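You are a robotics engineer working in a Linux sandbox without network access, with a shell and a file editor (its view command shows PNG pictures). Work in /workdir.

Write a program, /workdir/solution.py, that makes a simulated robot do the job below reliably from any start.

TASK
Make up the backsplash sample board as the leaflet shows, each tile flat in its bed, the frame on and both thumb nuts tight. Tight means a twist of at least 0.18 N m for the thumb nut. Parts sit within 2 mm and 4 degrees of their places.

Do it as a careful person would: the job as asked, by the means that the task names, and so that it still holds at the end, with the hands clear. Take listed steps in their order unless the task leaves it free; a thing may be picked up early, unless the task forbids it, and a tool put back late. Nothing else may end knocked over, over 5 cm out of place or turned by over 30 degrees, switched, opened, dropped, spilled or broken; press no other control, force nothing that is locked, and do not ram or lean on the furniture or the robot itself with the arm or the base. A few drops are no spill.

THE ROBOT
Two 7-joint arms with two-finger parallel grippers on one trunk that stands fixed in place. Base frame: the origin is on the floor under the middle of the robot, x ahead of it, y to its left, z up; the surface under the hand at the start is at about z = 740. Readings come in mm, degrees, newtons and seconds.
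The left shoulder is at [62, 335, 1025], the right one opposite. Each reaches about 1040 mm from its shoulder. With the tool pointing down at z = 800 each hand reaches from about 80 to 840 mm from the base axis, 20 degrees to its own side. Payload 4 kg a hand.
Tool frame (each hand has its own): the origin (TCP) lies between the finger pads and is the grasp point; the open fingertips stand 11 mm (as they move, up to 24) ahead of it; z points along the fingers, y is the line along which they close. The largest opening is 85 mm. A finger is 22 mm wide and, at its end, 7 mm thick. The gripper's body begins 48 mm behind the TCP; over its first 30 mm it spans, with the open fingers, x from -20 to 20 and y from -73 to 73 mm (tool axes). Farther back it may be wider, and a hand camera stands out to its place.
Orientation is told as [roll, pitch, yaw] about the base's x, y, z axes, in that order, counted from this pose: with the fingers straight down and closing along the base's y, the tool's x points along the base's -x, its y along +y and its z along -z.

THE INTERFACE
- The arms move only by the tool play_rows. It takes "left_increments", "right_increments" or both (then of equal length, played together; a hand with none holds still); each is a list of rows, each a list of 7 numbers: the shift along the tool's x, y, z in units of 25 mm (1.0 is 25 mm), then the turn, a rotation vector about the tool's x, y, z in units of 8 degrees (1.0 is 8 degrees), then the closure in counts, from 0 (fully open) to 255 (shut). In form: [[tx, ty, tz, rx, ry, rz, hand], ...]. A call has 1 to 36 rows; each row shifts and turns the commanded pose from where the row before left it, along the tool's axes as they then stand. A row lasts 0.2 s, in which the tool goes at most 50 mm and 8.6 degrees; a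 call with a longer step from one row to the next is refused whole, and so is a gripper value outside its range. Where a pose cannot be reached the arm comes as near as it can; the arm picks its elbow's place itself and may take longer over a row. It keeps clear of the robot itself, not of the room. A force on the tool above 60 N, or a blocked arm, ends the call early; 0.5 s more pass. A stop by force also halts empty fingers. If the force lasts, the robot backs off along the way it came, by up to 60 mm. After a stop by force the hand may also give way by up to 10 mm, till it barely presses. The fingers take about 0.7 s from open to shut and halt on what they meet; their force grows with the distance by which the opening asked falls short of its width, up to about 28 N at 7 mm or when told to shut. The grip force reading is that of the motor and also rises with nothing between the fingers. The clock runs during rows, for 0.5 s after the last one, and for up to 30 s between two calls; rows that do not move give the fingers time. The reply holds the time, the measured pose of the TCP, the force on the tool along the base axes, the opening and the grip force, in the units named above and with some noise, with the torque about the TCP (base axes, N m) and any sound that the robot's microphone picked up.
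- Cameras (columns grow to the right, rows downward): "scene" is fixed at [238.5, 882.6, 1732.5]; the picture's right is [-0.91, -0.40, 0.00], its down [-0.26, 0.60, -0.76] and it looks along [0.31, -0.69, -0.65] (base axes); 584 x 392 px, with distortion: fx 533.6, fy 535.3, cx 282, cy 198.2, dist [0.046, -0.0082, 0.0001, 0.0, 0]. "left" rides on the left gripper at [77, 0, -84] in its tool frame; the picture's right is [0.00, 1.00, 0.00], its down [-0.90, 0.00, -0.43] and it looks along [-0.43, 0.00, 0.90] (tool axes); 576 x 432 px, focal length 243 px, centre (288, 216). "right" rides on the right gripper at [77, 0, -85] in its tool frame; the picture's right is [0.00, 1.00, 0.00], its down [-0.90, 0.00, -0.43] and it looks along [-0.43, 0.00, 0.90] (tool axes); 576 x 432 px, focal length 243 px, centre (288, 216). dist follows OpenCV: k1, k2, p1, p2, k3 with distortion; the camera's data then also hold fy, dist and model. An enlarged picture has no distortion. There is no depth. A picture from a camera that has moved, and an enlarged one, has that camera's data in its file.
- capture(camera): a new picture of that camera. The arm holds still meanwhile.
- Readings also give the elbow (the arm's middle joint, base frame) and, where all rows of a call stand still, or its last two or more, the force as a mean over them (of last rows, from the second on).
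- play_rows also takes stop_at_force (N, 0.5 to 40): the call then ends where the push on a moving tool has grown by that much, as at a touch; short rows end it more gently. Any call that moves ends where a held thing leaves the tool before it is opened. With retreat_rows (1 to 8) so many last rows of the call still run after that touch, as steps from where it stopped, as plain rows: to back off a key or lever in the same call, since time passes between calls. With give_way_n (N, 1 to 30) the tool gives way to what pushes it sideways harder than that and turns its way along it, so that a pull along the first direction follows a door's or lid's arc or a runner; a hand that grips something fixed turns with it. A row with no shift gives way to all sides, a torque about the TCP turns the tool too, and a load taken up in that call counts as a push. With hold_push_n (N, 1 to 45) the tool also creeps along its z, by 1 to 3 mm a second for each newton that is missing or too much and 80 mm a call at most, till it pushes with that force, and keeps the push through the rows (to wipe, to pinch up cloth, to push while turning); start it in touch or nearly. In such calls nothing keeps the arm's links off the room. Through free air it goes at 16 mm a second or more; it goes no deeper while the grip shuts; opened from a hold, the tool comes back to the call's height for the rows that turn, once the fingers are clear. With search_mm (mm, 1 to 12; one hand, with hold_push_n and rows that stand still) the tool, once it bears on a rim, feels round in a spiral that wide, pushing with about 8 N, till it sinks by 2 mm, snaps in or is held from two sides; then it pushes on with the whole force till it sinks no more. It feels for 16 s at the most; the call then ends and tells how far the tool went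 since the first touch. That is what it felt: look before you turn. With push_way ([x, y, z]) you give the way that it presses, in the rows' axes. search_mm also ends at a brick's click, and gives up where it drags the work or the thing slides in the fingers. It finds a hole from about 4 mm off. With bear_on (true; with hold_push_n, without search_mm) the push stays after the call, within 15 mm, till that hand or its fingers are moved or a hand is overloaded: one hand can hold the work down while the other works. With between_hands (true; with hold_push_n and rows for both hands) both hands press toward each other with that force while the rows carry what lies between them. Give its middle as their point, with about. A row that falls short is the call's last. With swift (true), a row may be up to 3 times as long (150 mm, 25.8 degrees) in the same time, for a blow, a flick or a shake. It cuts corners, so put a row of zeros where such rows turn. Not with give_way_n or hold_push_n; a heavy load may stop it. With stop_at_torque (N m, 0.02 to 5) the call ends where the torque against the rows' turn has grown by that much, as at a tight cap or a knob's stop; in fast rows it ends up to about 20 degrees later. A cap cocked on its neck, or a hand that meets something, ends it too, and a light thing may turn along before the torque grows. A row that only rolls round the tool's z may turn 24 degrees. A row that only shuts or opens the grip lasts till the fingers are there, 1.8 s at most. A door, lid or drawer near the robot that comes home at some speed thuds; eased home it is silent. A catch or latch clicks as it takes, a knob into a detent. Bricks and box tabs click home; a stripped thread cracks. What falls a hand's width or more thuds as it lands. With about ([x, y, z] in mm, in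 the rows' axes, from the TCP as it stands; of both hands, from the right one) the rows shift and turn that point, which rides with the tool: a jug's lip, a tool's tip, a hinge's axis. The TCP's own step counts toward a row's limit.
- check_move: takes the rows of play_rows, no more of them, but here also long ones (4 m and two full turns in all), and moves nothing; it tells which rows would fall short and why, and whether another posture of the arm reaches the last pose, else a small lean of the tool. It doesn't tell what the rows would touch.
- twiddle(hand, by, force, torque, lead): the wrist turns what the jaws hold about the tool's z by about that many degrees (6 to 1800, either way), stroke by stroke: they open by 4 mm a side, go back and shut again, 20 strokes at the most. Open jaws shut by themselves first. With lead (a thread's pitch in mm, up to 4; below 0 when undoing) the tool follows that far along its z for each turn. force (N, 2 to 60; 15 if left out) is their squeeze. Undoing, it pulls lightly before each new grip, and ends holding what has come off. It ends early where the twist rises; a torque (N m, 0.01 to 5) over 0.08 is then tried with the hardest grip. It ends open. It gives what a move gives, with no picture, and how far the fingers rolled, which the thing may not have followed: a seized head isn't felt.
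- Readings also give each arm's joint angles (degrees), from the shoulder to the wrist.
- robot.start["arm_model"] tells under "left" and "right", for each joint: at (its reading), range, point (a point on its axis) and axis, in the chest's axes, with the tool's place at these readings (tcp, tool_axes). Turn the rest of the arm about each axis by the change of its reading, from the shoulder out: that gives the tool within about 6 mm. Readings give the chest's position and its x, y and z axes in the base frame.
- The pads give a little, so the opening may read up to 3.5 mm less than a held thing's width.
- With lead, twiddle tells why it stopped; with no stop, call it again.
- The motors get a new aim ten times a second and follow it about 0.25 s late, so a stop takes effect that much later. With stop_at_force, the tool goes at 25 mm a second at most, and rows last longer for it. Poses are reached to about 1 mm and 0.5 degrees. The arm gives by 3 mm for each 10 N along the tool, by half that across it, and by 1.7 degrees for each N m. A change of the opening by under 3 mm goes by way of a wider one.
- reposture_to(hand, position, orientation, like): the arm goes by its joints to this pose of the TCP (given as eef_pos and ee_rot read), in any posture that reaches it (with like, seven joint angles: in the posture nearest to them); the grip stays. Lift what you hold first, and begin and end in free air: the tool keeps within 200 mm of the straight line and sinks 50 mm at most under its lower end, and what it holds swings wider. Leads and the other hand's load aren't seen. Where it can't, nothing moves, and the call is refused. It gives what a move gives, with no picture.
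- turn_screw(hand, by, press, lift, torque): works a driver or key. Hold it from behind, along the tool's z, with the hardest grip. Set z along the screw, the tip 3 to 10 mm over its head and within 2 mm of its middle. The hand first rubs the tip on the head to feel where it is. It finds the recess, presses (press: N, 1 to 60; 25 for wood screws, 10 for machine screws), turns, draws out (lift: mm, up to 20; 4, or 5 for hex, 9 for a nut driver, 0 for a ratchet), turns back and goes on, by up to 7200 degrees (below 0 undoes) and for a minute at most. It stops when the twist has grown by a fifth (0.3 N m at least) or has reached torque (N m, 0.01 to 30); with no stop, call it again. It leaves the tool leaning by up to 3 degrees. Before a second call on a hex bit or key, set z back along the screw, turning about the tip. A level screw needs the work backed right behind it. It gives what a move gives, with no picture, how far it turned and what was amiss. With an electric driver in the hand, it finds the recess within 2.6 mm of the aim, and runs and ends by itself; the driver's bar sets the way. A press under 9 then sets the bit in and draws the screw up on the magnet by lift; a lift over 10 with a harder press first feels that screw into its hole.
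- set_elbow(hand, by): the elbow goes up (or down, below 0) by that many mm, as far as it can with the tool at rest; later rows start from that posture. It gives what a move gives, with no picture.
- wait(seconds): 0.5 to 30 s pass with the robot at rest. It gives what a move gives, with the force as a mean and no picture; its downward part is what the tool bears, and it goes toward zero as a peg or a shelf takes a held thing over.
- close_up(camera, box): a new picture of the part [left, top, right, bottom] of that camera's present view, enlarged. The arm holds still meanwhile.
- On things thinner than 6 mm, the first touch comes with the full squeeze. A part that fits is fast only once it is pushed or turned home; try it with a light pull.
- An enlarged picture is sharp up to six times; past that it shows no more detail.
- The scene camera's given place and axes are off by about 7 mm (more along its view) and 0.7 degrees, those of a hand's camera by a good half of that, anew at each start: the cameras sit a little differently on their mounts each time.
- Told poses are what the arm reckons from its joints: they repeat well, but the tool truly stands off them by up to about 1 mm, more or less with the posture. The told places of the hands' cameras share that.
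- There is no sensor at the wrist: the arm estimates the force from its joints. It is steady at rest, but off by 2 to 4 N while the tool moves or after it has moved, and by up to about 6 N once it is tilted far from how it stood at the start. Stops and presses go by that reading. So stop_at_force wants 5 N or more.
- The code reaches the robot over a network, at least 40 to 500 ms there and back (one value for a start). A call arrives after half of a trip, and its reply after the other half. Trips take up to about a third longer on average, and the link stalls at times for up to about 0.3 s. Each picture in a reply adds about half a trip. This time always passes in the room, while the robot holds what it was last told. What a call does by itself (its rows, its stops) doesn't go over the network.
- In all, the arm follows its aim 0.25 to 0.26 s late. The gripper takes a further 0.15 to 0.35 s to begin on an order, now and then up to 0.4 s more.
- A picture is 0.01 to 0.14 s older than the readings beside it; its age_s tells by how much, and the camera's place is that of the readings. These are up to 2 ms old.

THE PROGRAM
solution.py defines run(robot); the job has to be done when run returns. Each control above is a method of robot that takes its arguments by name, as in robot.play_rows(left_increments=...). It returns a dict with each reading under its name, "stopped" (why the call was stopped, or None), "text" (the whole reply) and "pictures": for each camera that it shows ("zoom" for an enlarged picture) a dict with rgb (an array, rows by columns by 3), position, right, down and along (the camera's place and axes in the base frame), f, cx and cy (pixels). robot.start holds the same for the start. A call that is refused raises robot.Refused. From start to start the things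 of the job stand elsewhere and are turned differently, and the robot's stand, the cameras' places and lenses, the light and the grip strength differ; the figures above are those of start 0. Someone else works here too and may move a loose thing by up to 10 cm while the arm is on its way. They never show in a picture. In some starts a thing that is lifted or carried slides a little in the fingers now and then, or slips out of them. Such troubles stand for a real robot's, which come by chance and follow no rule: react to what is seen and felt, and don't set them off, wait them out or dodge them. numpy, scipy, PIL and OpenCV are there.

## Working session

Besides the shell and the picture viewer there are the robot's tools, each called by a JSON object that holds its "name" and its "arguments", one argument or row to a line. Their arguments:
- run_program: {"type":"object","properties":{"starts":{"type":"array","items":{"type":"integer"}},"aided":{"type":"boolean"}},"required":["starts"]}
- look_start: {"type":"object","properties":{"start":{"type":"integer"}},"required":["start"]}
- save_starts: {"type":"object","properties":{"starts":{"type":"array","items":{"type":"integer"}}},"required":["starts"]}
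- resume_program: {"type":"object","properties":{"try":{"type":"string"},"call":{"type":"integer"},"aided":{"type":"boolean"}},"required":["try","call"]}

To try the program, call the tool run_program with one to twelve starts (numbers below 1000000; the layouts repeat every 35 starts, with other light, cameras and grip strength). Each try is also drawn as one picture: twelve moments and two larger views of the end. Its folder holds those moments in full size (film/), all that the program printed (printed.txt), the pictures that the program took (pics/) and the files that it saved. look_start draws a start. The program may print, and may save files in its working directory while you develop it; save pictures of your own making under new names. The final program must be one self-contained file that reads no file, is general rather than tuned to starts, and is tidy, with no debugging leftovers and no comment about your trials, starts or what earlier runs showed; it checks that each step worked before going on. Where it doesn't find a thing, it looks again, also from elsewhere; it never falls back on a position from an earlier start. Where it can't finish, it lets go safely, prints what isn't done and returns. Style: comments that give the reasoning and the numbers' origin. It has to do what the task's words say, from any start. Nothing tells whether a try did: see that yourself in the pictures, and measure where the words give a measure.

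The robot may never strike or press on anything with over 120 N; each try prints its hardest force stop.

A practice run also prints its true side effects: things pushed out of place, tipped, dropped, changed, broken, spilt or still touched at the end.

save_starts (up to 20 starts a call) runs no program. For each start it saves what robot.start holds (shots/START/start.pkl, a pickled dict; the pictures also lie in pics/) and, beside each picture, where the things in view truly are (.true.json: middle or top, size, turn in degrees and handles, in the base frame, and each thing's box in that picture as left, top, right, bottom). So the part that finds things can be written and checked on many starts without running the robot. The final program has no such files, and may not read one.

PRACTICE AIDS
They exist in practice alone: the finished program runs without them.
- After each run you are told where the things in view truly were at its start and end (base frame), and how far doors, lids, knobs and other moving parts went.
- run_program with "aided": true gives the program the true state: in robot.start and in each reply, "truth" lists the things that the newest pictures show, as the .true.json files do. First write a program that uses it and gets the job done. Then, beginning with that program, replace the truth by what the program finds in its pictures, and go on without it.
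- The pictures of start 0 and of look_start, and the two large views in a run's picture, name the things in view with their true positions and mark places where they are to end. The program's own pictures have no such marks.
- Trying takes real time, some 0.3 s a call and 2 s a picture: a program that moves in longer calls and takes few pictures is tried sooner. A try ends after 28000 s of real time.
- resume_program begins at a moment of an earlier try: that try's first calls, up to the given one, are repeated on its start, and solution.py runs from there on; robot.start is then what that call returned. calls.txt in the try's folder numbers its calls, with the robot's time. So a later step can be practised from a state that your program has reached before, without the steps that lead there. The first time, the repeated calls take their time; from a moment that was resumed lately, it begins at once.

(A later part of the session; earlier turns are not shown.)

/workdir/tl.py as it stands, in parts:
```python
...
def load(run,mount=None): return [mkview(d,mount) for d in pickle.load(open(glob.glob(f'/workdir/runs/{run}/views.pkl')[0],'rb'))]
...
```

```bash
cd /workdir; cat runs/016_start14/printed.txt; grep -n "TROUBLE" runs/016_start14/log.txt | head; sed -n 1,90p runs/016_start14/log.txt | cut -c1-260
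```

```text
Working on the travertine at (52, 54): the right arm cannot reach its goal. Looking again.
Working on the travertine at (52, 54): the right arm cannot reach its goal. Looking again.
Working on the travertine at (52, 54): the right arm cannot reach its goal. Looking again.
Working on the travertine at (52, 54): the right arm cannot reach its goal. Looking again.
Working on the travertine at (52, 54): the right arm cannot reach its goal. Looking again.
Working on the travertine at (52, 54): the right arm cannot reach its goal. Looking again.
Working on the travertine at (52, 54): the right arm cannot reach its goal. Looking again.
Working on the travertine at (52, 54): the right arm cannot reach its goal. Looking again.
Working on the travertine at (52, 54): the right arm cannot reach its goal. Looking again.
Not done: travertine at (52, 54); slate at (-70, 13.5); short black at (-14, 13.5); long amber at (56, 13.5); marble at (-82, -13.5); long black at (-12, -13.5); medium amber at (70, -13.5); travertine at (-52, -54); travertine at (52, -54); frame; nut at (-122, 0); nut at (122, 0)
31:[94 190s]   TROUBLE the right arm cannot reach its goal
36:[98 196s]  TROUBLE the right arm cannot reach its goal
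41:[102 201s]  TROUBLE the right arm cannot reach its goal
46:[106 206s]  TROUBLE the right arm cannot reach its goal
51:[110 212s]  TROUBLE the right arm cannot reach its goal
56:[114 217s]  TROUBLE the right arm cannot reach its goal
61:[118 222s]  TROUBLE the right arm cannot reach its goal
66:[122 227s]  TROUBLE the right arm cannot reach its goal
71:[126 231s]  TROUBLE the right arm cannot reach its goal
76:[130 236s]  TROUBLE the right arm cannot reach its goal
[0 0s] > let_go
[0 0s]  > survey
[23 58s]   mount left [-1.09 -0.01 -5.22  0.07 -0.45  0.41] [645.5, 33.9, 740.0] y-174.2 t0.0
[31 77s]   mount right [ 0.37  2.44  6.33  0.36  0.04 -0.01] [645.1, 35.0, 740.0] y-174.0 t0.0
[31 77s] found board@[645, 35, 740]/-174 frame@[698, 292, 741]/170 travertine@[592, -312, 740]/4 travertine@[796, -158, 740]/100 travertine@[664, -152, 740]/80 travertine@[854, -350, 740]/96 long amber@[536, -388, 740]/156 medium amber@[534, -180, 740]/112 lon
[31 77s] > pull_board [-32.0, 24.0, 0.0]
[36 94s]  fit board  [v11] 10 [ 0.37  1.28 -0.06  0.18  0.02 -0.21] s0.81 n202
[38 98s]  feel False -0.7
[43 107s]   > survey
[56 129s]  found board@[614, 52, 740]/-174 frame@[698, 292, 741]/170 travertine@[592, -312, 740]/4 travertine@[796, -158, 740]/100 travertine@[854, -350, 740]/96 travertine@[664, -154, 740]/80 long amber@[536, -390, 740]/156 medium amber@[534, -178, 740]/112 l
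[56 129s]  > pick right travertine@[664, -154, 740]/80 [0.0, 0.0, 0.0] y0.0 t0.0
[58 142s]   fit travertine  [v17] 10 [ 1.95  1.05 -1.15 -0.04 -0.33 -1.19] s0.70 n69
[58 142s]   lean [v17] travertine@[664, -154, 740]/80 [663.5, -152.4, 737.5] y78.7 t0.8 s0.98 n74
[65 153s] picked ground -0.67 o 49.9 held [ 0.    0.   22.97] j [6.6, 61.9, -22.9, 62.0, 23.6, 60.3, 48.3]
[65 153s] > lay_tile right [travertine,-52,54]
[68 158s]  load v18 travertine [ 0.19 -0.17 -0.33  0.48 -0.41  0.36] s0.95 n60
[71 161s]  fit board  [v19,v20] 8 [ 1.33 -1.89 -1.06  0.19  0.13 -0.78] s0.75 n101
[80 170s]  settled [-0.13 -0.17  0.2  -0.01  0.31  0.39]
[82 173s]  > check_tile [travertine,-52,54]
[86 175s]   fit board  [v21,v22] 6 [-0.6  -0.07 -0.59 -0.04  0.06  0.  ] s0.79 n196
[86 175s]   fit travertine  [v22] 0.8 [ 0.11  0.05 -0.37 -0.    0.2  -0.29] s0.79 n76
[86 175s]   fit travertine  [v22] 6 [ 0.11  0.05 -2.37 -0.01  0.21 -0.28] s0.80 n77
[86 175s]   fit travertine  [v22] 6 [-0.47 -0.01 -0.18 -0.01  0.21 -0.28] s0.80 n77
[88 181s]   press -1.1
[90 186s]   press -1.1
[91 188s] TRUTH ('travertine', -52, 54) [754.0, 764.0] 0 [ 0.4 -0.7]
[91 188s]  > pick right travertine@[592, -312, 740]/4 [0.0, 0.0, 0.0] y0.0 t0.0
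[92 189s]   ! play_rows [704.5, 7.0, 837.8] 0.0  right hand out of reach, approached as far as the arm can: row 1 (row 1: joint 4 at its end (1 is at the shoulder); short by 12.0 mm and 0.0 degrees)
[93 190s]   ! play_rows [704.4, 7.0, 842.4] 0.0  right hand out of reach, approached as far as the arm can: row 1 (row 1: joint 4 at its end (1 is at the shoulder); short by 8.0 mm and 1.0 degrees)
[94 190s]   ! play_rows [704.0, 5.8, 844.7] 0.0  right hand out of reach, approached as far as the arm can: row 1 (row 1: joint 4 at its end (1 is at the shoulder); short by 6.0 mm and 1.0 degrees)
[94 190s]   TROUBLE the right arm cannot reach its goal
[94 190s] > let_go
[96 193s]  ! play_rows [702.1, 5.3, 867.0] 9.9  right hand out of reach, approached as far as the arm can: row 4 (row 4: joint 4 at its end (1 is at the shoulder); short by 12.0 mm and 0.0 degrees)
[97 195s]  ! play_rows [701.9, 4.9, 874.6] 9.9  right hand out of reach, approached as far as the arm can: row 3 (row 3: joint 4 at its end (1 is at the shoulder); short by 8.0 mm and 0.0 degrees)
[98 196s]  ! play_rows [700.9, 4.5, 879.4] 9.9  right hand out of reach, approached as far as the arm can: row 3 (row 3: joint 4 at its end (1 is at the shoulder); short by 6.0 mm and 1.0 degrees)
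[98 196s]  TROUBLE the right arm cannot reach its goal
[98 196s] > let_go
[100 199s]  ! play_rows [699.8, 3.3, 891.4] 20.0  right hand out of reach, approached as far as the arm can: row 3 (row 3: joint 4 at its end (1 is at the shoulder); short by 10.0 mm and 0.0 degrees)
[101 200s]  ! play_rows [698.9, 2.9, 901.4] 20.0  right hand out of reach, approached as far as the arm can: row 3 (row 3: joint 4 at its end (1 is at the shoulder); short by 8.0 mm and 0.0 degrees)
[102 201s]  ! play_rows [697.8, 2.8, 908.3] 20.0  right hand out of reach, approached as far as the arm can: row 3 (row 3: joint 4 at its end (1 is at the shoulder); short by 8.0 mm and 1.0 degrees)
[102 201s]  TROUBLE the right arm cannot reach its goal
[102 201s] > let_go
[104 204s]  ! play_rows [696.3, 2.0, 920.1] 29.9  right hand out of reach, approached as far as the arm can: row 3 (row 3: joint 4 at its end (1 is at the shoulder); short by 11.0 mm and 0.0 degrees)
[105 205s]  ! play_rows [695.5, 2.0, 927.3] 29.9  right hand out of reach, approached as far as the arm can: row 3 (row 3: joint 4 at its end (1 is at the shoulder); short by 9.0 mm and 0.0 degrees)
[106 206s]  ! play_rows [695.0, 0.9, 935.8] 29.9  right hand out of reach, approached as far as the arm can: row 3 (row 3: joint 4 at its end (1 is at the shoulder); short by 9.0 mm and 1.0 degrees)
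[106 206s]  TROUBLE the right arm cannot reach its goal
[106 206s] > let_go
[108 209s]  ! play_rows [692.9, 0.8, 946.6] 40.0  right hand out of reach, approached as far as the arm can: row 3 (row 3: joint 4 at its end (1 is at the shoulder); short by 12.0 mm and 0.0 degrees)
[109 210s]  ! play_rows [691.8, -0.2, 954.9] 40.0  right hand out of reach, approached as far as the arm can: row 3 (row 3: joint 4 at its end (1 is at the shoulder); short by 9.0 mm and 0.0 degrees)
[110 212s]  ! play_rows [691.6, -0.7, 959.3] 40.0  right hand out of reach, approached as far as the arm can: row 2 (row 2: joint 4 at its end (1 is at the shoulder); short by 4.0 mm and 0.0 degrees)
[110 212s]  TROUBLE the right arm cannot reach its goal
[110 212s] > let_go
[112 214s]  ! play_rows [689.5, -1.2, 970.6] 49.9  right hand out of reach, approached as far as the arm can: row 3 (row 3: joint 4 at its end (1 is at the shoulder); short by 12.0 mm and 0.0 degrees)
[113 216s]  ! play_rows [688.6, -2.3, 977.5] 49.9  right hand out of reach, approached as far as the arm can: row 3 (row 3: joint 4 at its end (1 is at the shoulder); short by 9.0 mm and 0.0 degrees)
[114 217s]  ! play_rows [687.8, -3.1, 981.7] 49.9  right hand out of reach, approached as far as the arm can: row 2 (row 2: joint 4 at its end (1 is at the shoulder); short by 5.0 mm and 0.0 degrees)
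[114 217s]  TROUBLE the right arm cannot reach its goal
[114 217s] > let_go
[116 219s]  ! play_rows [686.7, -3.5, 989.8] 60.0  right hand out of reach, approached as far as the arm can: row 2 (row 2: joint 4 at its end (1 is at the shoulder); short by 5.0 mm and 0.0 degrees)
[117 220s]  ! play_rows [685.8, -4.1, 994.8] 60.0  right hand out of reach, approached as far as the arm can: row 2 (row 2: joint 4 at its end (1 is at the shoulder); short by 4.0 mm and 0.0 degrees)
[118 222s]  ! play_rows [685.3, -4.5, 999.0] 60.0  right hand out of reach, approached as far as the arm can: row 2 (row 2: joint 4 at its end (1 is at the shoulder); short by 4.0 mm and 0.0 degrees)
[118 222s]  TROUBLE the right arm cannot reach its goal
[118 222s] > let_go
[120 224s]  ! play_rows [683.5, -4.7, 1007.7] 69.9  right hand out of reach, approached as far as the arm can: row 2 (row 2: joint 4 at its end (1 is at the shoulder); short by 5.0 mm and 0.0 degrees)
[121 225s]  ! play_rows [682.8, -5.4, 1012.9] 69.9  right hand out of reach, approached as far as the arm can: row 2 (row 2: joint 4 at its end (1 is at the shoulder); short by 4.0 mm and 0.0 degrees)
[122 227s]  ! play_rows [682.3, -6.5, 1015.7] 69.9  right hand out of reach, approached as far as the arm can: row 2 (row 2: joint 4 at its end (1 is at the shoulder); short by 4.0 mm and 0.0 degrees)
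[122 227s]  TROUBLE the right arm cannot reach its goal
[122 227s] > let_go
[124 229s]  ! play_rows [681.2, -6.2, 1022.0] 80.0  right hand out of reach, approached as far as the arm can: row 2 (row 2: joint 4 at its end (1 is at the shoulder); short by 5.0 mm and 0.0 degrees)
[125 230s]  ! play_rows [679.7, -6.8, 1028.4] 80.0  right hand out of reach, approached as far as the arm can: row 2 (row 2: joint 4 at its end (1 is at the shoulder); short by 5.0 mm and 0.0 degrees)
[126 231s]  ! play_rows [679.1, -8.1, 1031.3] 80.0  right hand out of reach, approached as far as the arm can: row 2 (row 2: joint 4 at its end (1 is at the shoulder); short by 4.0 mm and 0.0 degrees)
[126 231s]  TROUBLE the right arm cannot reach its goal
[126 231s] > let_go
[128 233s]  ! play_rows [677.3, -8.4, 1037.5] 84.9  right hand out of reach, approached as far as the arm can: row 2 (row 2: joint 4 at its end (1 is at the shoulder); short by 6.0 mm and 0.0 degrees)
[129 235s]  ! play_rows [677.1, -9.4, 1043.7] 84.9  right hand out of reach, approached as far as the arm can: row 2 (row 2: joint 4 at its end (1 is at the shoulder); short by 5.0 mm and 0.0 degrees)
[130 236s]  ! play_rows [676.3, -10.2, 1047.1] 84.9  right hand out of reach, approached as far as the arm can: row 2 (row 2: joint 4 at its end (1 is at the shoulder); short by 4.0 mm and 0.0 degrees)
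[130 236s]  TROUBLE the right arm cannot reach its goal
[132 242s] END cpu 16
```

```bash
cd /workdir; cat runs/016_start19/printed.txt; grep -n "TROUBLE" runs/016_start19/log.txt | head -20; tail -70 runs/016_start19/log.txt | cut -c1-300
```

```text
Working on the long amber at (56, 13.5): the long amber is not in the fingers. Looking again.
Working on the nut at (-122, 0): the left arm cannot reach its goal. Looking again.
Working on the nut at (-122, 0): the left arm cannot reach its goal. Looking again.
Working on the nut at (-122, 0): the left arm cannot reach its goal. Looking again.
Working on the nut at (-122, 0): the left arm cannot reach its goal. Looking again.
Working on the nut at (-122, 0): the left arm cannot reach its goal. Looking again.
Working on the nut at (-122, 0): the left arm cannot reach its goal. Looking again.
Working on the nut at (-122, 0): the left arm cannot reach its goal. Looking again.
Working on the nut at (-122, 0): the left arm cannot reach its goal. Looking again.
Not done: nut at (-122, 0); nut at (122, 0)
135:[289 495s]    TROUBLE the long amber is not in the fingers
621:[690 1324s]   TROUBLE the left arm cannot reach its goal
629:[695 1331s]    TROUBLE the left arm cannot reach its goal
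638:[701 1338s]    TROUBLE the left arm cannot reach its goal
644:[705 1342s]  TROUBLE the left arm cannot reach its goal
650:[709 1346s]  TROUBLE the left arm cannot reach its goal
656:[713 1351s]  TROUBLE the left arm cannot reach its goal
662:[717 1355s]  TROUBLE the left arm cannot reach its goal
668:[721 1359s]  TROUBLE the left arm cannot reach its goal
674:[725 1363s]  TROUBLE the left arm cannot reach its goal
[682 1137s]   ! play_rows [493.3, 187.7, 807.1] 24.8 stopped in row 6 (left hand): the force on the tool changed by as much as was asked; the commanded pose now lies on the row's line, as far along as th stops so far: 1, the hardest at 60 N
[682 1137s]  feel True 7.4
[682 1137s]  > screw left
[683 1201s]   ! twiddle [495.0, 187.1, 805.4] 38.1  stops so far: 1, the hardest at 60 N | fingers rolled: 930.0 | strokes: 6
[684 1261s]   ! twiddle [494.9, 186.9, 803.3] 38.1  stops so far: 1, the hardest at 60 N | fingers rolled: 720.0 | strokes: 5
[685 1316s]   ! twiddle [494.4, 187.3, 802.5] 38.1 the twist at the wrist rose to the torque asked for stops so far: 1, the hardest at 60 N | fingers rolled: 523.0 | strokes: 5 | stopped: the twist at the wrist rose to the torque asked for
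[686 1318s]   ! play_rows [494.4, 187.0, 847.8] 40.0  stops so far: 1, the hardest at 60 N
[686 1318s]  > check_nut [nut,-122.00,0]
[687 1319s]   ! play_rows [494.4, 187.2, 849.5] 40.0  stops so far: 1, the hardest at 60 N
[688 1322s]   ! play_rows [494.3, 187.5, 849.4] 40.0  left hand out of reach, approached as far as the arm can: row 10 (row 10: joint 6, 7 at its end (1 is at the shoulder); short by 0.0 mm and 3.0 degrees) | stops so far: 1, the hardest at 60 N
[689 1323s]   ! play_rows [491.7, 186.8, 849.4] 40.0  left hand out of reach, approached as far as the arm can: row 2 (row 2: joint 6, 7 at its end (1 is at the shoulder); short by 1.0 mm and 5.0 degrees) | stops so far: 1, the hardest at 60 N
[690 1324s]   ! play_rows [488.5, 185.1, 849.4] 40.0  left hand out of reach, approached as far as the arm can: row 2 (row 2: joint 6, 7 at its end (1 is at the shoulder); short by 2.0 mm and 5.0 degrees) | stops so far: 1, the hardest at 60 N
[690 1324s]   TROUBLE the left arm cannot reach its goal
[690 1324s] > let_go
[691 1326s]  ! play_rows [488.6, 185.1, 849.4] 49.9  stops so far: 1, the hardest at 60 N
[692 1328s]  ! play_rows [488.8, 185.3, 894.8] 49.9  stops so far: 1, the hardest at 60 N
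[692 1328s]  > survey
[693 1329s]    ! play_rows [486.0, 184.9, 894.8] 84.8  left hand out of reach, approached as far as the arm can: row 2 (row 2: joint 6, 7 at its end (1 is at the shoulder); short by 2.0 mm and 5.0 degrees) | stops so far: 1, the hardest at 60 N
[694 1330s]    ! play_rows [483.3, 184.5, 895.7] 84.8  left hand out of reach, approached as far as the arm can: row 2 (row 2: joint 6, 7 at its end (1 is at the shoulder); short by 2.0 mm and 5.0 degrees) | stops so far: 1, the hardest at 60 N
[695 1331s]    ! play_rows [480.0, 182.9, 895.5] 84.8  left hand out of reach, approached as far as the arm can: row 2 (row 2: joint 6, 7 at its end (1 is at the shoulder); short by 2.0 mm and 5.0 degrees) | stops so far: 1, the hardest at 60 N
[695 1331s]    TROUBLE the left arm cannot reach its goal
[695 1331s] > let_go
[696 1332s]  ! play_rows [480.1, 183.0, 895.5] 84.8  stops so far: 1, the hardest at 60 N
[697 1334s]  ! play_rows [478.4, 182.8, 929.0] 84.8  left hand out of reach, approached as far as the arm can: row 5 (row 5: joint 6, 7 at its end (1 is at the shoulder); short by 8.0 mm and 0.0 degrees) | stops so far: 1, the hardest at 60 N
[698 1335s]  ! play_rows [478.6, 181.7, 940.3] 84.8  stops so far: 1, the hardest at 60 N
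[698 1335s]  > survey
[699 1336s]    ! play_rows [476.7, 181.8, 939.3] 84.8  left hand out of reach, approached as far as the arm can: row 2 (row 2: joint 6, 7 at its end (1 is at the shoulder); short by 1.0 mm and 5.0 degrees) | stops so far: 1, the hardest at 60 N
[700 1337s]    ! play_rows [473.6, 181.2, 938.8] 84.8  left hand out of reach, approached as far as the arm can: row 2 (row 2: joint 6, 7 at its end (1 is at the shoulder); short by 1.0 mm and 5.0 degrees) | stops so far: 1, the hardest at 60 N
[701 1338s]    ! play_rows [471.0, 180.8, 938.6] 84.8  left hand out of reach, approached as far as the arm can: row 2 (row 2: joint 6, 7 at its end (1 is at the shoulder); short by 1.0 mm and 4.0 degrees) | stops so far: 1, the hardest at 60 N
[701 1338s]    TROUBLE the left arm cannot reach its goal
[701 1338s] > let_go
[702 1338s]  ! play_rows [471.0, 180.8, 938.5] 84.8  stops so far: 1, the hardest at 60 N
[703 1340s]  ! play_rows [469.0, 180.0, 959.9] 84.8  left hand out of reach, approached as far as the arm can: row 4 (row 4: joint 6, 7 at its end (1 is at the shoulder); short by 12.0 mm and 0.0 degrees) | stops so far: 1, the hardest at 60 N
[704 1341s]  ! play_rows [468.3, 179.8, 968.9] 84.8  left hand out of reach, approached as far as the arm can: row 3 (row 3: joint 6, 7 at its end (1 is at the shoulder); short by 7.0 mm and 0.0 degrees) | stops so far: 1, the hardest at 60 N
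[705 1342s]  ! play_rows [468.0, 179.9, 975.6] 84.8  left hand out of reach, approached as far as the arm can: row 1 (row 1: joint 6, 7 at its end (1 is at the shoulder); short by 9.0 mm and 1.0 degrees) | stops so far: 1, the hardest at 60 N
[705 1342s]  TROUBLE the left arm cannot reach its goal
[705 1342s] > let_go
[706 1343s]  ! play_rows [468.1, 179.9, 975.6] 84.8  stops so far: 1, the hardest at 60 N
[707 1344s]  ! play_rows [466.7, 179.1, 986.9] 84.8  left hand out of reach, approached as far as the arm can: row 3 (row 3: joint 6, 7 at its end (1 is at the shoulder); short by 12.0 mm and 0.0 degrees) | stops so far: 1, the hardest at 60 N
[708 1345s]  ! play_rows [465.0, 178.8, 994.4] 84.8  left hand out of reach, approached as far as the arm can: row 3 (row 3: joint 6, 7 at its end (1 is at the shoulder); short by 9.0 mm and 0.0 degrees) | stops so far: 1, the hardest at 60 N
[709 1346s]  ! play_rows [464.5, 178.9, 998.4] 84.8  left hand out of reach, approached as far as the arm can: row 2 (row 2: joint 6, 7 at its end (1 is at the shoulder); short by 5.0 mm and 0.0 degrees) | stops so far: 1, the hardest at 60 N
[709 1346s]  TROUBLE the left arm cannot reach its goal
[709 1346s] > let_go
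[710 1347s]  ! play_rows [464.5, 178.9, 998.4] 84.8  stops so far: 1, the hardest at 60 N
[711 1348s]  ! play_rows [463.0, 178.1, 1007.4] 84.8  left hand out of reach, approached as far as the arm can: row 3 (row 3: joint 6, 7 at its end (1 is at the shoulder); short by 9.0 mm and 0.0 degrees) | stops so far: 1, the hardest at 60 N
[712 1350s]  ! play_rows [461.6, 177.4, 1015.6] 84.8  left hand out of reach, approached as far as the arm can: row 3 (row 3: joint 6, 7 at its end (1 is at the shoulder); short by 10.0 mm and 0.0 degrees) | stops so far: 1, the hardest at 60 N
[713 1351s]  ! play_rows [460.6, 177.4, 1020.0] 84.8  left hand out of reach, approached as far as the arm can: row 2 (row 2: joint 6, 7 at its end (1 is at the shoulder); short by 5.0 mm and 0.0 degrees) | stops so far: 1, the hardest at 60 N
[713 1351s]  TROUBLE the left arm cannot reach its goal
[713 1351s] > let_go
[714 1352s]  ! play_rows [460.6, 177.4, 1019.9] 84.8  stops so far: 1, the hardest at 60 N
[715 1353s]  ! play_rows [458.2, 176.7, 1031.0] 84.8  left hand out of reach, approached as far as the arm can: row 3 (row 3: joint 6, 7 at its end (1 is at the shoulder); short by 12.0 mm and 0.0 degrees) | stops so far: 1, the hardest at 60 N
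[716 1354s]  ! play_rows [457.7, 176.0, 1038.6] 84.8  left hand out of reach, approached as far as the arm can: row 3 (row 3: joint 6, 7 at its end (1 is at the shoulder); short by 10.0 mm and 1.0 degrees) | stops so far: 1, the hardest at 60 N
[717 1355s]  ! play_rows [456.7, 175.7, 1041.9] 84.8  left hand out of reach, approached as far as the arm can: row 2 (row 2: joint 6, 7 at its end (1 is at the shoulder); short by 5.0 mm and 0.0 degrees) | stops so far: 1, the hardest at 60 N
[717 1355s]  TROUBLE the left arm cannot reach its goal
[717 1355s] > let_go
[718 1356s]  ! play_rows [456.7, 175.7, 1041.8] 84.8  stops so far: 1, the hardest at 60 N
[719 1357s]  ! play_rows [454.2, 175.1, 1052.9] 84.8  left hand out of reach, approached as far as the arm can: row 3 (row 3: joint 6, 7 at its end (1 is at the shoulder); short by 12.0 mm and 0.0 degrees) | stops so far: 1, the hardest at 60 N
[720 1358s]  ! play_rows [453.7, 174.9, 1056.6] 84.8  left hand out of reach, approached as far as the arm can: row 2 (row 2: joint 6, 7 at its end (1 is at the shoulder); short by 5.0 mm and 0.0 degrees) | stops so far: 1, the hardest at 60 N
[721 1359s]  ! play_rows [452.6, 175.1, 1059.9] 84.8  left hand out of reach, approached as far as the arm can: row 2 (row 2: joint 6, 7 at its end (1 is at the shoulder); short by 5.0 mm and 0.0 degrees) | stops so far: 1, the hardest at 60 N
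[721 1359s]  TROUBLE the left arm cannot reach its goal
[721 1359s] > let_go
[722 1360s]  ! play_rows [452.6, 175.2, 1059.6] 84.8  stops so far: 1, the hardest at 60 N
[723 1361s]  ! play_rows [451.8, 174.4, 1065.4] 84.8  left hand out of reach, approached as far as the arm can: row 2 (row 2: joint 6, 7 at its end (1 is at the shoulder); short by 7.0 mm and 0.0 degrees) | stops so far: 1, the hardest at 60 N
[724 1362s]  ! play_rows [450.3, 173.6, 1070.5] 84.8  left hand out of reach, approached as far as the arm can: row 2 (row 2: joint 6, 7 at its end (1 is at the shoulder); short by 5.0 mm and 0.0 degrees) | stops so far: 1, the hardest at 60 N
[725 1363s]  ! play_rows [450.2, 173.5, 1073.8] 84.8  left hand out of reach, approached as far as the arm can: row 2 (row 2: joint 6, 7 at its end (1 is at the shoulder); short by 5.0 mm and 0.0 degrees) | stops so far: 1, the hardest at 60 N
[725 1363s]  TROUBLE the left arm cannot reach its goal
[726 1364s] ! play_rows [448.9, 176.4, 1072.6] 84.8  left hand out of reach, approached as far as the arm can: row 1 (row 1: joint 6, 7 at its end (1 is at the shoulder); short by 11.0 mm and 1.0 degrees) | stops so far: 1, the hardest at 60 N
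[727 1365s] ! play_rows [448.2, 179.7, 1071.3] 84.8  left hand out of reach, approached as far as the arm can: row 1 (row 1: joint 6, 7 at its end (1 is at the shoulder); short by 11.0 mm and 1.0 degrees) | stops so far: 1, the hardest at 60 N
[728 1366s] ! play_rows [448.0, 182.8, 1070.0] 84.8  left hand out of reach, approached as far as the arm can: row 1 (row 1: joint 6, 7 at its end (1 is at the shoulder); short by 11.0 mm and 1.0 degrees) | stops so far: 1, the hardest at 60 N
[728 1366s] END cpu 33
```

```bash
cd /workdir; grep -n "60 N" runs/016_start19/log.txt | head -3 | cut -c1-300; n=$(grep -n "60 N" runs/016_start19/log.txt | head -1 | cut -d: -f1); sed -n $((n-25)),$((n+12))p runs/016_start19/log.txt | cut -c1-330; grep -n "picked" runs/016_start19/log.txt | cut -c1-200
```

```text
89:[256 441s]   ! play_rows [612.2, 90.2, 791.2] 0.0 stopped in row 9 (right hand): the force on the tool passed its limit at 60 N (the readings are from after the stop); the commanded pose is now the me stops so far: 1, the hardest at 60 N
90:[257 442s]   ! play_rows [612.1, 89.4, 805.3] 0.0  stops so far: 1, the hardest at 60 N
91:[258 444s]   ! play_rows [610.5, 87.5, 832.5] 59.5  stops so far: 1, the hardest at 60 N
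[195 344s]   press 2.7
[201 354s]   fit board  [v38,v39] 6 [-0.02 -0.11 -1.34  0.16 -0.09 -0.01] s0.79 n156
[201 354s]   fit slate  [v39] 0.8 [ 0.23  0.34  1.79 -0.03  0.22 -0.18] s1.00 n56
[201 354s]   fit slate  [v39] 6 [ 0.56  0.31  0.47 -0.02 -0.31 -0.15] s1.00 n56
[201 354s]   fit slate  [v39] 6 [-3.98  0.14 -0.32 -0.84  2.37  1.07] s1.00 n56
[204 361s]   press -0.1
[206 366s]   press -0.2
[207 367s] TRUTH ('slate', -70, 13.5) [754.0, 764.0] 0 [-1.8 -0.6]
[207 367s] > slide right short black@[848, -380, 740]/160 [-100.0, 0.0, 0.0]
[211 374s]  fit short black  [v40] 10 [-0.99 -1.52 -3.04 -0.01 -0.13  1.9 ] s0.82 n33
[214 381s]  feel True 9.8
[218 390s]  fit short black  [v41] 10 [ 0.21  0.89 -3.08 -0.   -0.11  0.07] s0.82 n30
[218 390s]  > pick right short black@[748, -381, 740]/162 [0.0, 0.0, 0.0] y0.0 t0.0
[222 395s]   fit short black  [v42] 10 [ 1.35  0.23 -2.83 -0.05  0.07  0.  ] s1.00 n43
[229 405s] picked ground 0.38 o 22.7 held [ 0.    0.   25.12] j [-3.4, 68.8, 3.0, 39.9, -3.0, 71.5, -12.7]
[229 405s] > lay_tile right [short black,-14,13.50]
[232 413s]  load v43 short black [ 5.24  0.14 -3.01 -0.64  0.1   0.09] s1.00 n16
[235 416s]  fit board  [v44,v45] 8 [-0.17 -0.22 -1.15  0.21  0.11 -0.06] s0.64 n104
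[246 426s]  settled [-0.03  1.16  0.87 -0.26  0.1   0.15]
[248 430s]  > check_tile [short black,-14,13.50]
[252 432s]   fit board  [v46,v47] 6 [ 0.17  0.5  -0.66 -0.02 -0.04  0.06] s0.77 n195
[252 432s]   fit short black  [v47] 0.8 [-0.39  0.01 -0.01  0.02 -0.02 -0.06] s0.59 n15
[252 432s]   fit short black  [v47] 6 [ 4.57 -1.56  1.26  0.69 -1.84  0.42] s1.00 n35
[252 432s]   fit short black  [v47] 6 [ 4.84 -1.09  3.34  0.54 -1.49  0.41] s1.00 n35
[255 439s]   press 3.4
[256 441s]   ! play_rows [612.2, 90.2, 791.2] 0.0 stopped in row 9 (right hand): the force on the tool passed its limit at 60 N (the readings are from after the stop); the commanded pose is now the me stops so far: 1, the hardest at 60 N
[257 442s]   ! play_rows [612.1, 89.4, 805.3] 0.0  stops so far: 1, the hardest at 60 N
[258 444s]   ! play_rows [610.5, 87.5, 832.5] 59.5  stops so far: 1, the hardest at 60 N
[260 444s]   fit board  [v48,v49] 6 [ 0.18 -0.17 -0.46  0.    0.26 -0.11] s0.75 n190
[260 444s]   fit short black  [v49] 0.8 [-0.22 -0.49  0.41  0.07 -0.03 -0.47] s0.64 n29
[260 444s]   fit short black  [v49] 6 [ 4.94 -0.07  1.83  1.52  0.12 -0.42] s1.00 n31
[260 444s]   fit short black  [v49] 6 [ 0.56  1.28  0.74  0.79  1.93 -0.92] s1.00 n31
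[261 447s]    ! play_rows [617.8, 87.3, 797.1] 0.0  stops so far: 1, the hardest at 60 N
[262 449s]     ! play_rows [618.5, 87.5, 791.8] 0.0 stopped in row 7 (right hand): the force on the tool changed by as much as was asked; the commanded pose now lies on the row's line, as far along as t stops so far: 1, the hardest at 60 N
[263 450s]     ! play_rows [617.8, 88.3, 791.6] 0.0 stopped in row 4 (right hand): the force on the tool changed by as much as was asked; the commanded pose now lies on the row's line, as far along as t stops so far: 1, the hardest at 60 N
[263 450s]   press 3.3
[264 452s]    ! play_rows [604.0, 87.2, 797.6] 0.0  stops so far: 1, the hardest at 60 N
[265 455s]     ! play_rows [603.9, 87.8, 788.0] 0.0 stopped in row 9 (right hand): the force on the tool changed by as much as was asked; the commanded pose now lies on the row's line, as far along as t stops so far: 1, the hardest at 60 N
13:[66 156s] picked ground 0.13 o 49.9 held [ 0.    0.   22.97] j [4.6, 60.1, -25.3, 67.3, 25.8, 57.9, 51.3]
35:[112 224s]  picked ground 0.0 o 49.9 held [ 0.   0.  23.1] j [2.8, 70.8, -20.2, 39.0, 20.2, 72.4, 68.3]
39:[133 262s] picked ground -0.2 o 49.9 held [ 0.   0.  22.3] j [30.3, 71.4, -25.8, 39.4, 25.7, 72.5, 42.3]
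54:[171 313s] picked ground 0.08 o 23.2 held [ 0.    0.   25.72] j [-9.6, 46.0, -0.4, 94.3, 0.3, 39.8, -10.4]
78:[229 405s] picked ground 0.38 o 22.7 held [ 0.    0.   25.12] j [-3.4, 68.8, 3.0, 39.9, -3.0, 71.5, -12.7]
159:[314 545s]  picked ground 0.23 o 22.7 held [ 0.    0.   25.37] j [9.7, 43.9, 10.9, 100.3, -12.5, 36.8, -78.2]
177:[330 578s] picked ground -0.27 o 22.7 held [ 0.    0.   25.47] j [32.0, 70.8, -23.6, 39.4, 23.4, 72.6, 41.9]
237:[380 653s] picked ground 0.32 o 22.7 held [ 0.    0.   25.28] j [2.9, 69.4, -16.4, 40.9, 16.2, 71.0, 60.6]
286:[417 710s] picked ground 0.33 o 22.7 held [ 0.    0.   25.27] j [-10.0, 50.2, -18.4, 88.0, 20.2, 45.3, 65.1]
360:[477 807s] picked ground -0.17 o 22.7 held [ 0.    0.   25.67] j [45.3, 64.0, 1.2, 51.4, -0.7, 64.7, -93.4]
415:[521 874s] picked ground 0.2 o 49.9 held [ 0.   0.  23.3] j [-6.7, 58.3, -22.4, 70.4, 23.0, 55.9, 70.0]
487:[578 959s]  picked ground 0.23 o 49.9 held [ 0.    0.   22.37] j [19.5, 68.9, 8.1, 40.6, -7.9, 71.0, -52.9]
505:[594 990s] picked ground -0.17 o 49.9 held [ 0.    0.   22.57] j [34.1, 70.1, -11.5, 39.0, 11.5, 71.8, -12.0]
543:[623 1032s] picked ground -0.27 o 20.0 held [ 0.   85.   25.97] j [-10.4, 55.0, -5.5, 72.8, 5.9, 52.3, 2.1]
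593:[668 1119s] picked ground -0.22 o 25.6 held [ 0.    0.   28.42] j [-19.0, 46.3, -4.4, 93.2, 4.8, 40.6, 12.1]
```

```bash
cd /workdir; python3 - <<'E'
import pickle
s=pickle.load(open('shots/0/start.pkl','rb'))
import numpy as np
np.set_printoptions(suppress=True)
print(s['arm_model'])
E
```

```text
{'left': {'at': [25.43, 21.56, -26.16, 88.37, 9.78, 72.28, 127.03], 'range': [[-175.0, 175.0], [-126.0, 126.0], [-175.0, 175.0], [2.0, 145.0], [-175.0, 175.0], [-117.0, 117.0], [-175.0, 175.0]], 'point': [[60.0, 330.0, -128.4], [62.3, 334.9, 0.0], [134.9, 307.4, 195.7], [199.9, 270.2, 392.4], [314.6, 107.5, 330.2], [375.3, 26.8, 298.0], [375.2, 26.6, 130.6]], 'axis': [[0.0, 0.0, -1.0], [0.4294, 0.9031, 0.0], [0.3319, -0.1578, 0.93], [0.7558, 0.6345, -0.162], [0.5737, -0.7608, -0.3033], [0.7984, 0.6022, -0.0002], [0.0005, -0.001, -1.0]], 'slides': [False, False, False, False, False, False, False], 'tcp': [375.3, 26.4, -11.5], 'tool_axes': [[-1.0, 0.0002, -0.0005], [0.0002, 1.0, -0.001], [0.0005, -0.001, -1.0]]}, 'right': {'at': [2.78, 30.12, 40.29, 80.57, -19.52, 76.24, -141.82], 'range': [[-175.0, 175.0], [-126.0, 126.0], [-175.0, 175.0], [2.0, 145.0], [-175.0, 175.0], [-117.0, 117.0], [-175.0, 175.0]], 'point': [[60.0, -330.0, -128.4], [60.3, -335.4, 0.0], [166.0, -336.6, 182.0], [274.8, -326.5, 361.9], [437.2, -446.8, 310.6], [518.2, -510.4, 285.6], [518.6, -510.4, 118.2]], 'axis': [[0.0, 0.0, 1.0], [-0.0485, 0.9988, 0.0], [-0.5013, -0.0243, -0.8649], [0.5216, 0.789, -0.3245], [-0.7632, 0.6016, 0.2359], [0.6191, 0.7853, 0.0002], [-0.0017, 0.001, 1.0]], 'slides': [False, False, False, False, False, False, False], 'tcp': [518.8, -510.6, -23.9], 'tool_axes': [[-1.0, 0.0012, -0.0017], [0.0012, 1.0, -0.001], [0.0017, -0.001, -1.0]]}}
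```

```bash
cd /workdir; for s in 5 6 8 14 19 20 21 22 26 27; do echo "== $s"; grep -E "load v|press -?[0-9]|TRUTH|TROUBLE" runs/016_start$s/log.txt | sed -E 's/^\[[0-9]+ [0-9]+s\] +//' | awk '/^load/{printf "\n%s", $0; next} /^press/{printf " p%s",$2; next} /^TRUTH/{next} {printf " **%s**",$0}' | sed -E 's/ +/ /g' | cut -c1-220; echo; done
```

```text
== 5

load v24 travertine [-0.09 0.04 -0.97 -0.29 0.38 -0.11] s1.00 n56 p-0.5 p-0.8 **TROUBLE something lies where the travertine was to go**
load v41 travertine [ 0.71 -0.12 -1.17 0.02 0.1 -0.29] s0.95 n69 p-0.1 p-0.1
load v47 slate [-0.52 -0.08 -1.47 -0.11 0.19 -0.51] s0.90 n37 p-0.7 p-0.7 p-0.6
load v55 short black [-0.63 -0.08 -2.27 -0.27 0.28 -0.17] s1.00 n19 p-0.5 p-0.7 p-0.4
load v63 long amber [ 0.22 0.14 -2.62 0.12 -0.33 0.05] s0.97 n37 p-0.8 p-0.6
load v71 marble [ 0.23 -0.16 -0.75 -0.27 0.33 -0.19] s1.00 n16 p-0.7 p-0.6
load v77 long black [-0.21 -0.01 -2.2 0.01 0.32 -0.07] s0.93 n45 p-0.6 p-0.5
load v83 medium amber [-0.5 -0.11 -2.07 -0.13 0.57 -0.01] s1.00 n30 p-0.5 p-0.6
load v89 travertine [ 0.49 -0.01 -0.62 0.4 -0.06 -0.16] s0.95 n60 p-0.5 p-0.5
load v97 travertine [-0.44 -0.01 -0.76 -1.15 0.28 -0.27] s0.89 n60 p1.7 p-0.5 p-0.7
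load v105 frame [ 0.69 -0.2 -1.54 -0.36 -0.05 0.02] s0.98 n56
load v121 nut [-0.03 -0.21 -0.72 -0.53 -0.11 -0. ] s0.96 n27
load v128 nut [ 0.75 -0.08 -0.53 0.05 -0.9 -0. ] s1.00 n30

== 6

load v18 travertine [ 0.2 -0.05 -1.02 -0.43 -0.32 -0.06] s0.89 n59 p-0.3 p-0.4
load v24 travertine [-0.09 -0. -0.81 -0.29 -0.05 -0.04] s0.89 n65 p-0.1 p-0.2
load v32 slate [ 0.46 -0. -0.59 -0.22 -0.3 0.04] s0.94 n37 p-0.5 p-0.5 p-0.4
load v42 short black [-0.27 -0.02 -1.27 0.06 0.01 0.01] s1.00 n20 p-0.3 p-0.6 p-0.2
load v50 long amber [-0.03 0.03 -1.05 -0.1 0.06 0.08] s0.97 n52 p-0.4 p-0.2
load v56 marble [ 0.29 0.04 -0.29 0.12 0.01 -0.02] s1.00 n20 p-0.4 p-0.5
load v62 long black [ 0.06 0.06 -1.35 0.27 -0. -0.1 ] s0.97 n56 p-0.2 p-0.3
load v68 medium amber [ 0.03 0.01 -0.98 -0.34 0.22 -0.04] s0.94 n36 p-0.2 p-0.4
load v74 travertine [-0.34 0.01 -0.83 -0.37 -0.21 0.08] s0.98 n71 p-0.2 p-0.2
load v82 travertine [-0.03 0.03 -0.74 -0.19 -0.17 -0.04] s0.89 n64 p-0.3 p-0.4
load v88 frame [ 0.78 -0.31 -2.2 -0.18 0.04 0.27] s0.98 n52
load v98 nut [ 0.32 -0.26 -0.41 0.71 -0.15 -0. ] s1.00 n28 **TROUBLE the nut is not where it was seen**
load v110 nut [ 0.46 -0.08 -0.05 -0.81 -1.03 0. ] s1.00 n30

== 8

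load v19 travertine [-0.61 -0.41 -1.52 0.04 -0.03 0. ] s0.93 n63 p0.4 p0.4
load v25 travertine [ 0.14 -0.42 -1.61 0.11 -0.52 -0.06] s0.80 n55 p0.3 p0.5
load v31 slate [-0.04 0.39 -1.77 -0.24 0.01 0.29] s1.00 n35 p0.1 p0.3 p0.5 **TROUBLE the travertine is not where it was seen**
load v48 short black [-0.49 0.4 -2.07 -0.03 -0.05 0.12] s1.00 n17 p2.9 p0.2 p0.3 p0.1
load v58 long amber [-0.25 0.37 -2.47 -0.14 0.26 0.27] s1.00 n38 p0.4 p0.2
load v65 marble [-0.58 0.39 -3.46 0.01 0. 0.16] s1.00 n19 p2.6 p0.1 p0.4
load v73 long black [-0.18 0.39 -2.34 -0.37 -0. 0.45] s1.00 n51 p2.7 p3.3 p3.1 p3.1 p4.1 **TROUBLE the long black does not go down in its bed**

== 14

load v18 travertine [ 0.19 -0.17 -0.33 0.48 -0.41 0.36] s0.95 n60 p-1.1 p-1.1 **TROUBLE the right arm cannot reach its goal** **TROUBLE the right arm cannot reach its goal** **TROUBLE the right arm cannot reach its goal*

== 19

load v18 travertine [-2.73 -0.13 -1.47 -0.04 0.05 0.22] s1.00 n60 p2.4 p-0.3 p-0.1
load v27 travertine [-0.64 0.05 -1.61 0.17 -0.06 -0.04] s0.89 n54 p-0.4 p-0.5
load v33 slate [ 4.36 0.13 -1.69 -0.13 0.35 0.5 ] s0.94 n34 p2.7 p-0.1 p-0.2
load v43 short black [ 5.24 0.14 -3.01 -0.64 0.1 0.09] s1.00 n16 p3.4 p3.3 p-0.3 p-0.4 p-0.2 p-0.2 **TROUBLE the long amber is not in the fingers**
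load v60 long amber [-0.73 0.04 -1.92 -0.1 0.2 0.18] s1.00 n41 p-0.7 p-0.6
load v68 marble [-3.58 -0.15 -1.63 0.46 0.28 0.1 ] s1.00 n20 p2.9 p-0.3 p-0.3
load v76 long black [-2.42 -0.09 -3.17 0.14 0.01 0.25] s1.00 n50 p3.9 p2.4 p-0.3 p-0.1
load v86 medium amber [-0.87 -0.14 -2. -0.39 0.69 0.05] s0.89 n31 p-0.7 p-0.7 p-0.5
load v94 travertine [-1.95 -0.14 -1.57 0. -0.22 0.21] s0.93 n59 p2.4 p-0.1 p-0.3
load v105 travertine [-0.15 -0.04 -1.17 -0.63 0.18 -0. ] s0.89 n46 p-0.5 p-0.6
load v111 frame [-0.51 -0.07 -2.26 -0.75 0.68 -0.2 ] s0.95 n40
load v121 nut [ 0.74 -0.03 -1.09 0.35 -0.25 0. ] s1.00 n28 **TROUBLE the left arm cannot reach its goal** **TROUBLE the left arm cannot reach its goal** **TROUBLE the left arm cannot reach its goal** **TROUBLE the left a

== 20
 **TROUBLE the left arm stopped in row 6 (left hand): the held thing left the tool; the commanded pose is now the measured one** **TROUBLE the left arm stopped in row 8 (left hand): the held thing left the tool; the comm
load v37 travertine [ 0.6 -0.02 -0.58 0.63 -0.05 -0.22] s0.95 n70 p-0.7 p-0.7 **TROUBLE the left arm stopped in row 8 (left hand): the held thing left the tool; the commanded pose is now the measured one**
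load v54 travertine [-0.33 0.03 -1.37 0.18 0.01 -0.34] s0.95 n71 p-0.7 p-0.6 **TROUBLE the right arm stopped in row 10 (right hand): the held thing left the tool; the commanded pose is now the measured one**
load v69 slate [ 0.3 0.01 -3.74 0.18 -0.3 -0.2 ] s0.89 n34 p-0.6 p-0.5 **TROUBLE the short black is not where it was seen**
load v81 short black [ 0.25 -0.07 -1.8 -0.19 -0.36 -0.26] s1.00 n20 p-0.5 p-0.4
load v87 long amber [ 0.39 -0.02 -1.36 0.05 0.07 -0.17] s1.00 n53 p-0.4 p-0.5
load v94 marble [ 0.53 -0. -0.94 0.23 0.52 -0.24] s1.00 n20 p-0.8 p-0.6 p-0.7 p-0.9
load v105 long black [ 0.91 -0.03 -1.35 -0.06 -0.04 -0.19] s0.97 n57 p-0.7 p-0.5
load v111 medium amber [ 0.42 0.02 -1.36 0.1 -0.29 -0.16] s1.00 n36 p-0.6 p-0.6
load v119 travertine [-0.59 0.03 -1.26 -0.1 -0.25 -0.23] s0.95 n66 p-0.6 p-0.6
load v129 travertine [-0.07 0.21 -0.05 0.25 -0.01 -0.17] s0.95 n61 p-0.3 p-0.5
load v135 frame [-0.02 -0.04 -1.95 -0.76 -0.2 -0.25] s0.95 n53
load v139 nut [-0.33 0.04 -1.06 0.06 0.21 -0. ] s1.00 n26
load v144 nut [ 0.54 -0.13 -0.21 -0.91 -0.49 0. ] s1.00 n30

== 21

load v18 travertine [-0.09 0.33 -3.27 -0.05 -0.13 -0.08] s0.98 n61 p-0.6 p-0.6
load v24 travertine [-0.33 0.33 -0.31 -0.31 -0.12 -0.13] s0.93 n60 p-0.7 p-0.5
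load v32 slate [ 0.16 0.33 -0.48 -0.05 0.23 -0.06] s0.95 n39 p-0.3 p-0.4
load v38 short black [-0.27 0.35 -1.09 0.02 0.36 -0.12] s1.00 n16 p-0.3 p-0.5
load v44 long amber [ 0.43 -0.36 -0.39 -0.08 -0.21 0.07] s1.00 n44 p-0.6 p-0.6
load v50 marble [ 1.83 -0.29 -1.92 -0.1 -0.48 -0.12] s1.00 n20 p2.1 p-0.6 p-0.6
load v58 long black [ 0.06 -0.29 -1.07 0.53 0.17 -0.13] s1.00 n57 p-0.6 p-0.8
load v64 medium amber [ 0.27 0.35 -0.9 0.12 0.12 0.05] s0.90 n35 p-0.5 p-0.7
load v70 travertine [ 0.81 -0.31 -0.41 0.31 -0.05 -0.2 ] s0.98 n66 p1.6 p1.8 p2.0 p1.8 p-0.5 p-0.5 **TROUBLE the right arm stopped in row 18 (right hand): the held thing left the tool; the commanded pose is now the measu
load v90 travertine [-0.48 0.35 0.07 0.19 -0.15 -0.04] s0.93 n61 p-0.5 p-0.5
load v96 frame [ 0.13 -0.02 -0.95 0.51 0.08 0.03] s0.97 n42
load v113 nut [-0.59 -0.24 -0.16 0.56 -0.3 0. ] s1.00 n28
load v122 nut [-0.23 -0.23 -0.08 0.83 -0.51 -0. ] s0.96 n27

== 22

load v24 travertine [ 0.8 -0.15 -0.01 -0.16 0.01 0.08] s0.84 n64 p-1.1 p-1.0
load v30 travertine [ 0.83 -0.21 -4.68 0.42 1.13 -0.27] s0.93 n60 p-1.1 p-0.9
load v36 slate [-0.01 0.06 -0.34 -0.18 0.3 -0.29] s1.00 n38 p-1.0 p-0.8
load v44 short black [ 0.15 -0.13 -0.67 -0.03 -0.1 -0.16] s1.00 n20 p-0.7 p-0.9 p-0.9 **TROUBLE the right arm stopped in row 6 (right hand): the held thing left the tool; the commanded pose is now the measured one**
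load v60 long amber [-0.32 -0.14 -1.23 0.09 0.62 -0.16] s0.97 n47 p-1.0 p-1.0
load v66 marble [-0.18 0.27 0.05 -0.15 -0.12 0.03] s1.00 n14 p-1.3 p-0.9
load v75 long black [-0.64 0.01 -0.89 -0.18 -0.34 -0.36] s0.93 n49 p-1.1 p-1.0
load v81 medium amber [ 0.01 0.14 -3.21 0.25 -0.32 -0.35] s1.00 n36 p-1.3 p-1.2 **TROUBLE the right arm stopped in row 6 (right hand): the held thing left the tool; the commanded pose is now the measured one**
load v97 travertine [ 0.47 0.1 0.24 -0.04 0.18 -0.04] s0.82 n63 p-1.1 p-1.0
load v105 travertine [ 0.64 0.11 -0.34 -1.17 -0.15 -0.6 ] s0.91 n57 p-1.1 p-1.1
load v111 frame [ 0.66 -0.15 -1.13 1.12 -0.04 -0.27] s0.90 n40
load v121 nut [ 0.31 -0.17 -0.33 -0.9 -0.33 -0. ] s1.00 n28 **TROUBLE the nut is not where it was seen** **TROUBLE the right arm stopped in row 9 (right hand): the held thing left the tool; the commanded pose is now the 
load v141 nut [ 0.77 -0.46 2.63 0.19 -0.26 -0. ] s0.50 n18
load v143 nut [ 1.32 -0.43 3.04 0.26 -1.9 -0. ] s0.58 n21
load v145 nut [ 3.45 0.28 0.73 2.68 0.29 -0.01] s0.50 n13 **TROUBLE the nut does not go on the stud**
load v155 nut [ 0.62 -0.17 0.11 -0.77 -1.25 -0. ] s1.00 n28

== 26

load v18 travertine [-0.39 0.4 -0.5 -0.05 -0.22 0.05] s1.00 n66 p-0.4 p-0.3
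load v26 travertine [ 0.5 -0.48 -0.74 0.1 0.09 -0.14] s0.91 n63 p-0.5 p-0.3
load v32 slate [ 0.65 -0.42 -0.61 0.1 0.14 -0.06] s0.95 n40 p-0.3 p-0.3
load v40 short black [ 0.99 0.27 -1.58 -0.5 -0.17 0.48] s1.00 n19 p-0.3 p-0.4 p-0.2
load v48 long amber [-0.48 0.4 -1.22 0.04 -0.23 0.01] s1.00 n44 p2.5 p2.6 p-0.3 p-0.3
load v58 marble [-1.94 0.36 -0.97 -0.19 0.04 0.29] s1.00 n19 p-0.3 p-0.2
load v64 long black [-0.52 0.39 -1.05 -0.24 0.03 0.13] s1.00 n54 p-0.2 p-0.3
load v70 medium amber [-0.08 -0.46 -1.03 -0.06 0.1 -0.18] s1.00 n35 p-0.1 p-0.1
load v78 travertine [-0.73 0.44 -0.82 0.08 -0.13 0.03] s1.00 n57 p-0.6 p-0.2
load v86 travertine [-1. 0.39 0. -0.39 0.21 0.13] s1.00 n60 p-0.4 p-0.1
load v92 frame [-0.5 0.01 -5.5 1.82 -0.21 -0.2 ] s0.98 n53
load v97 nut [ 0.03 -0.53 -0.03 -0.67 -0.5 0. ] s0.93 n26
load v102 nut [ 0.25 -0.42 0.01 -0.68 -0.44 -0. ] s1.00 n28

== 27

load v19 travertine [ 1.15 -0.23 -1.15 -0.17 -0.34 0.04] s1.00 n65 p1.9 p-0.4 p-0.7
load v27 travertine [-0.22 0.09 -1.96 0.47 -0.38 -0.37] s1.00 n67 p0.5 p0.6
load v33 slate [ 0.8 0.63 -5.97 0.36 1.12 0.9 ] s0.89 n28 p-0.6 p-0.8
load v43 short black [-0.13 -0.19 -2.1 0.12 0.1 -0.03] s1.00 n19 p-0.9 p-0.6
load v49 long amber [ 0.47 -0.13 -2.08 0.27 0.47 0.07] s0.97 n44 p-0.7 p-0.7
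load v56 marble [ 0.77 -0.1 -1.04 0.34 0.11 0.19] s1.00 n20 p-0.6 p-0.6
load v63 long black [ 0.15 -0.21 -2.15 0.11 0.59 0.15] s1.00 n49 p-0.6 p-0.6 p-0.6 p-0.3 p-0.6
load v75 medium amber [ 0.21 -0.28 -1.64 -0.25 -0.06 0.05] s1.00 n35 p-0.5 p-0.3 p-0.6
load v84 travertine [ 0.33 -0.3 -1.36 -0.57 -0.19 -0.14] s1.00 n62 p-0.5 p-0.4
load v92 travertine [ 0.25 0.27 -1.12 0.19 0.32 -0.01] s1.00 n58 p-0.5 p-0.7
load v98 frame [-0.22 -0.2 -2.97 -0.54 0.16 -0.04] s0.95 n51
load v109 nut [-0.17 -0.14 -1.69 0.53 0. 0. ] s1.00 n26
load v114 nut [ 0.63 -0.27 -0.69 -0.66 -0.4 -0. ] s1.00 n28
```

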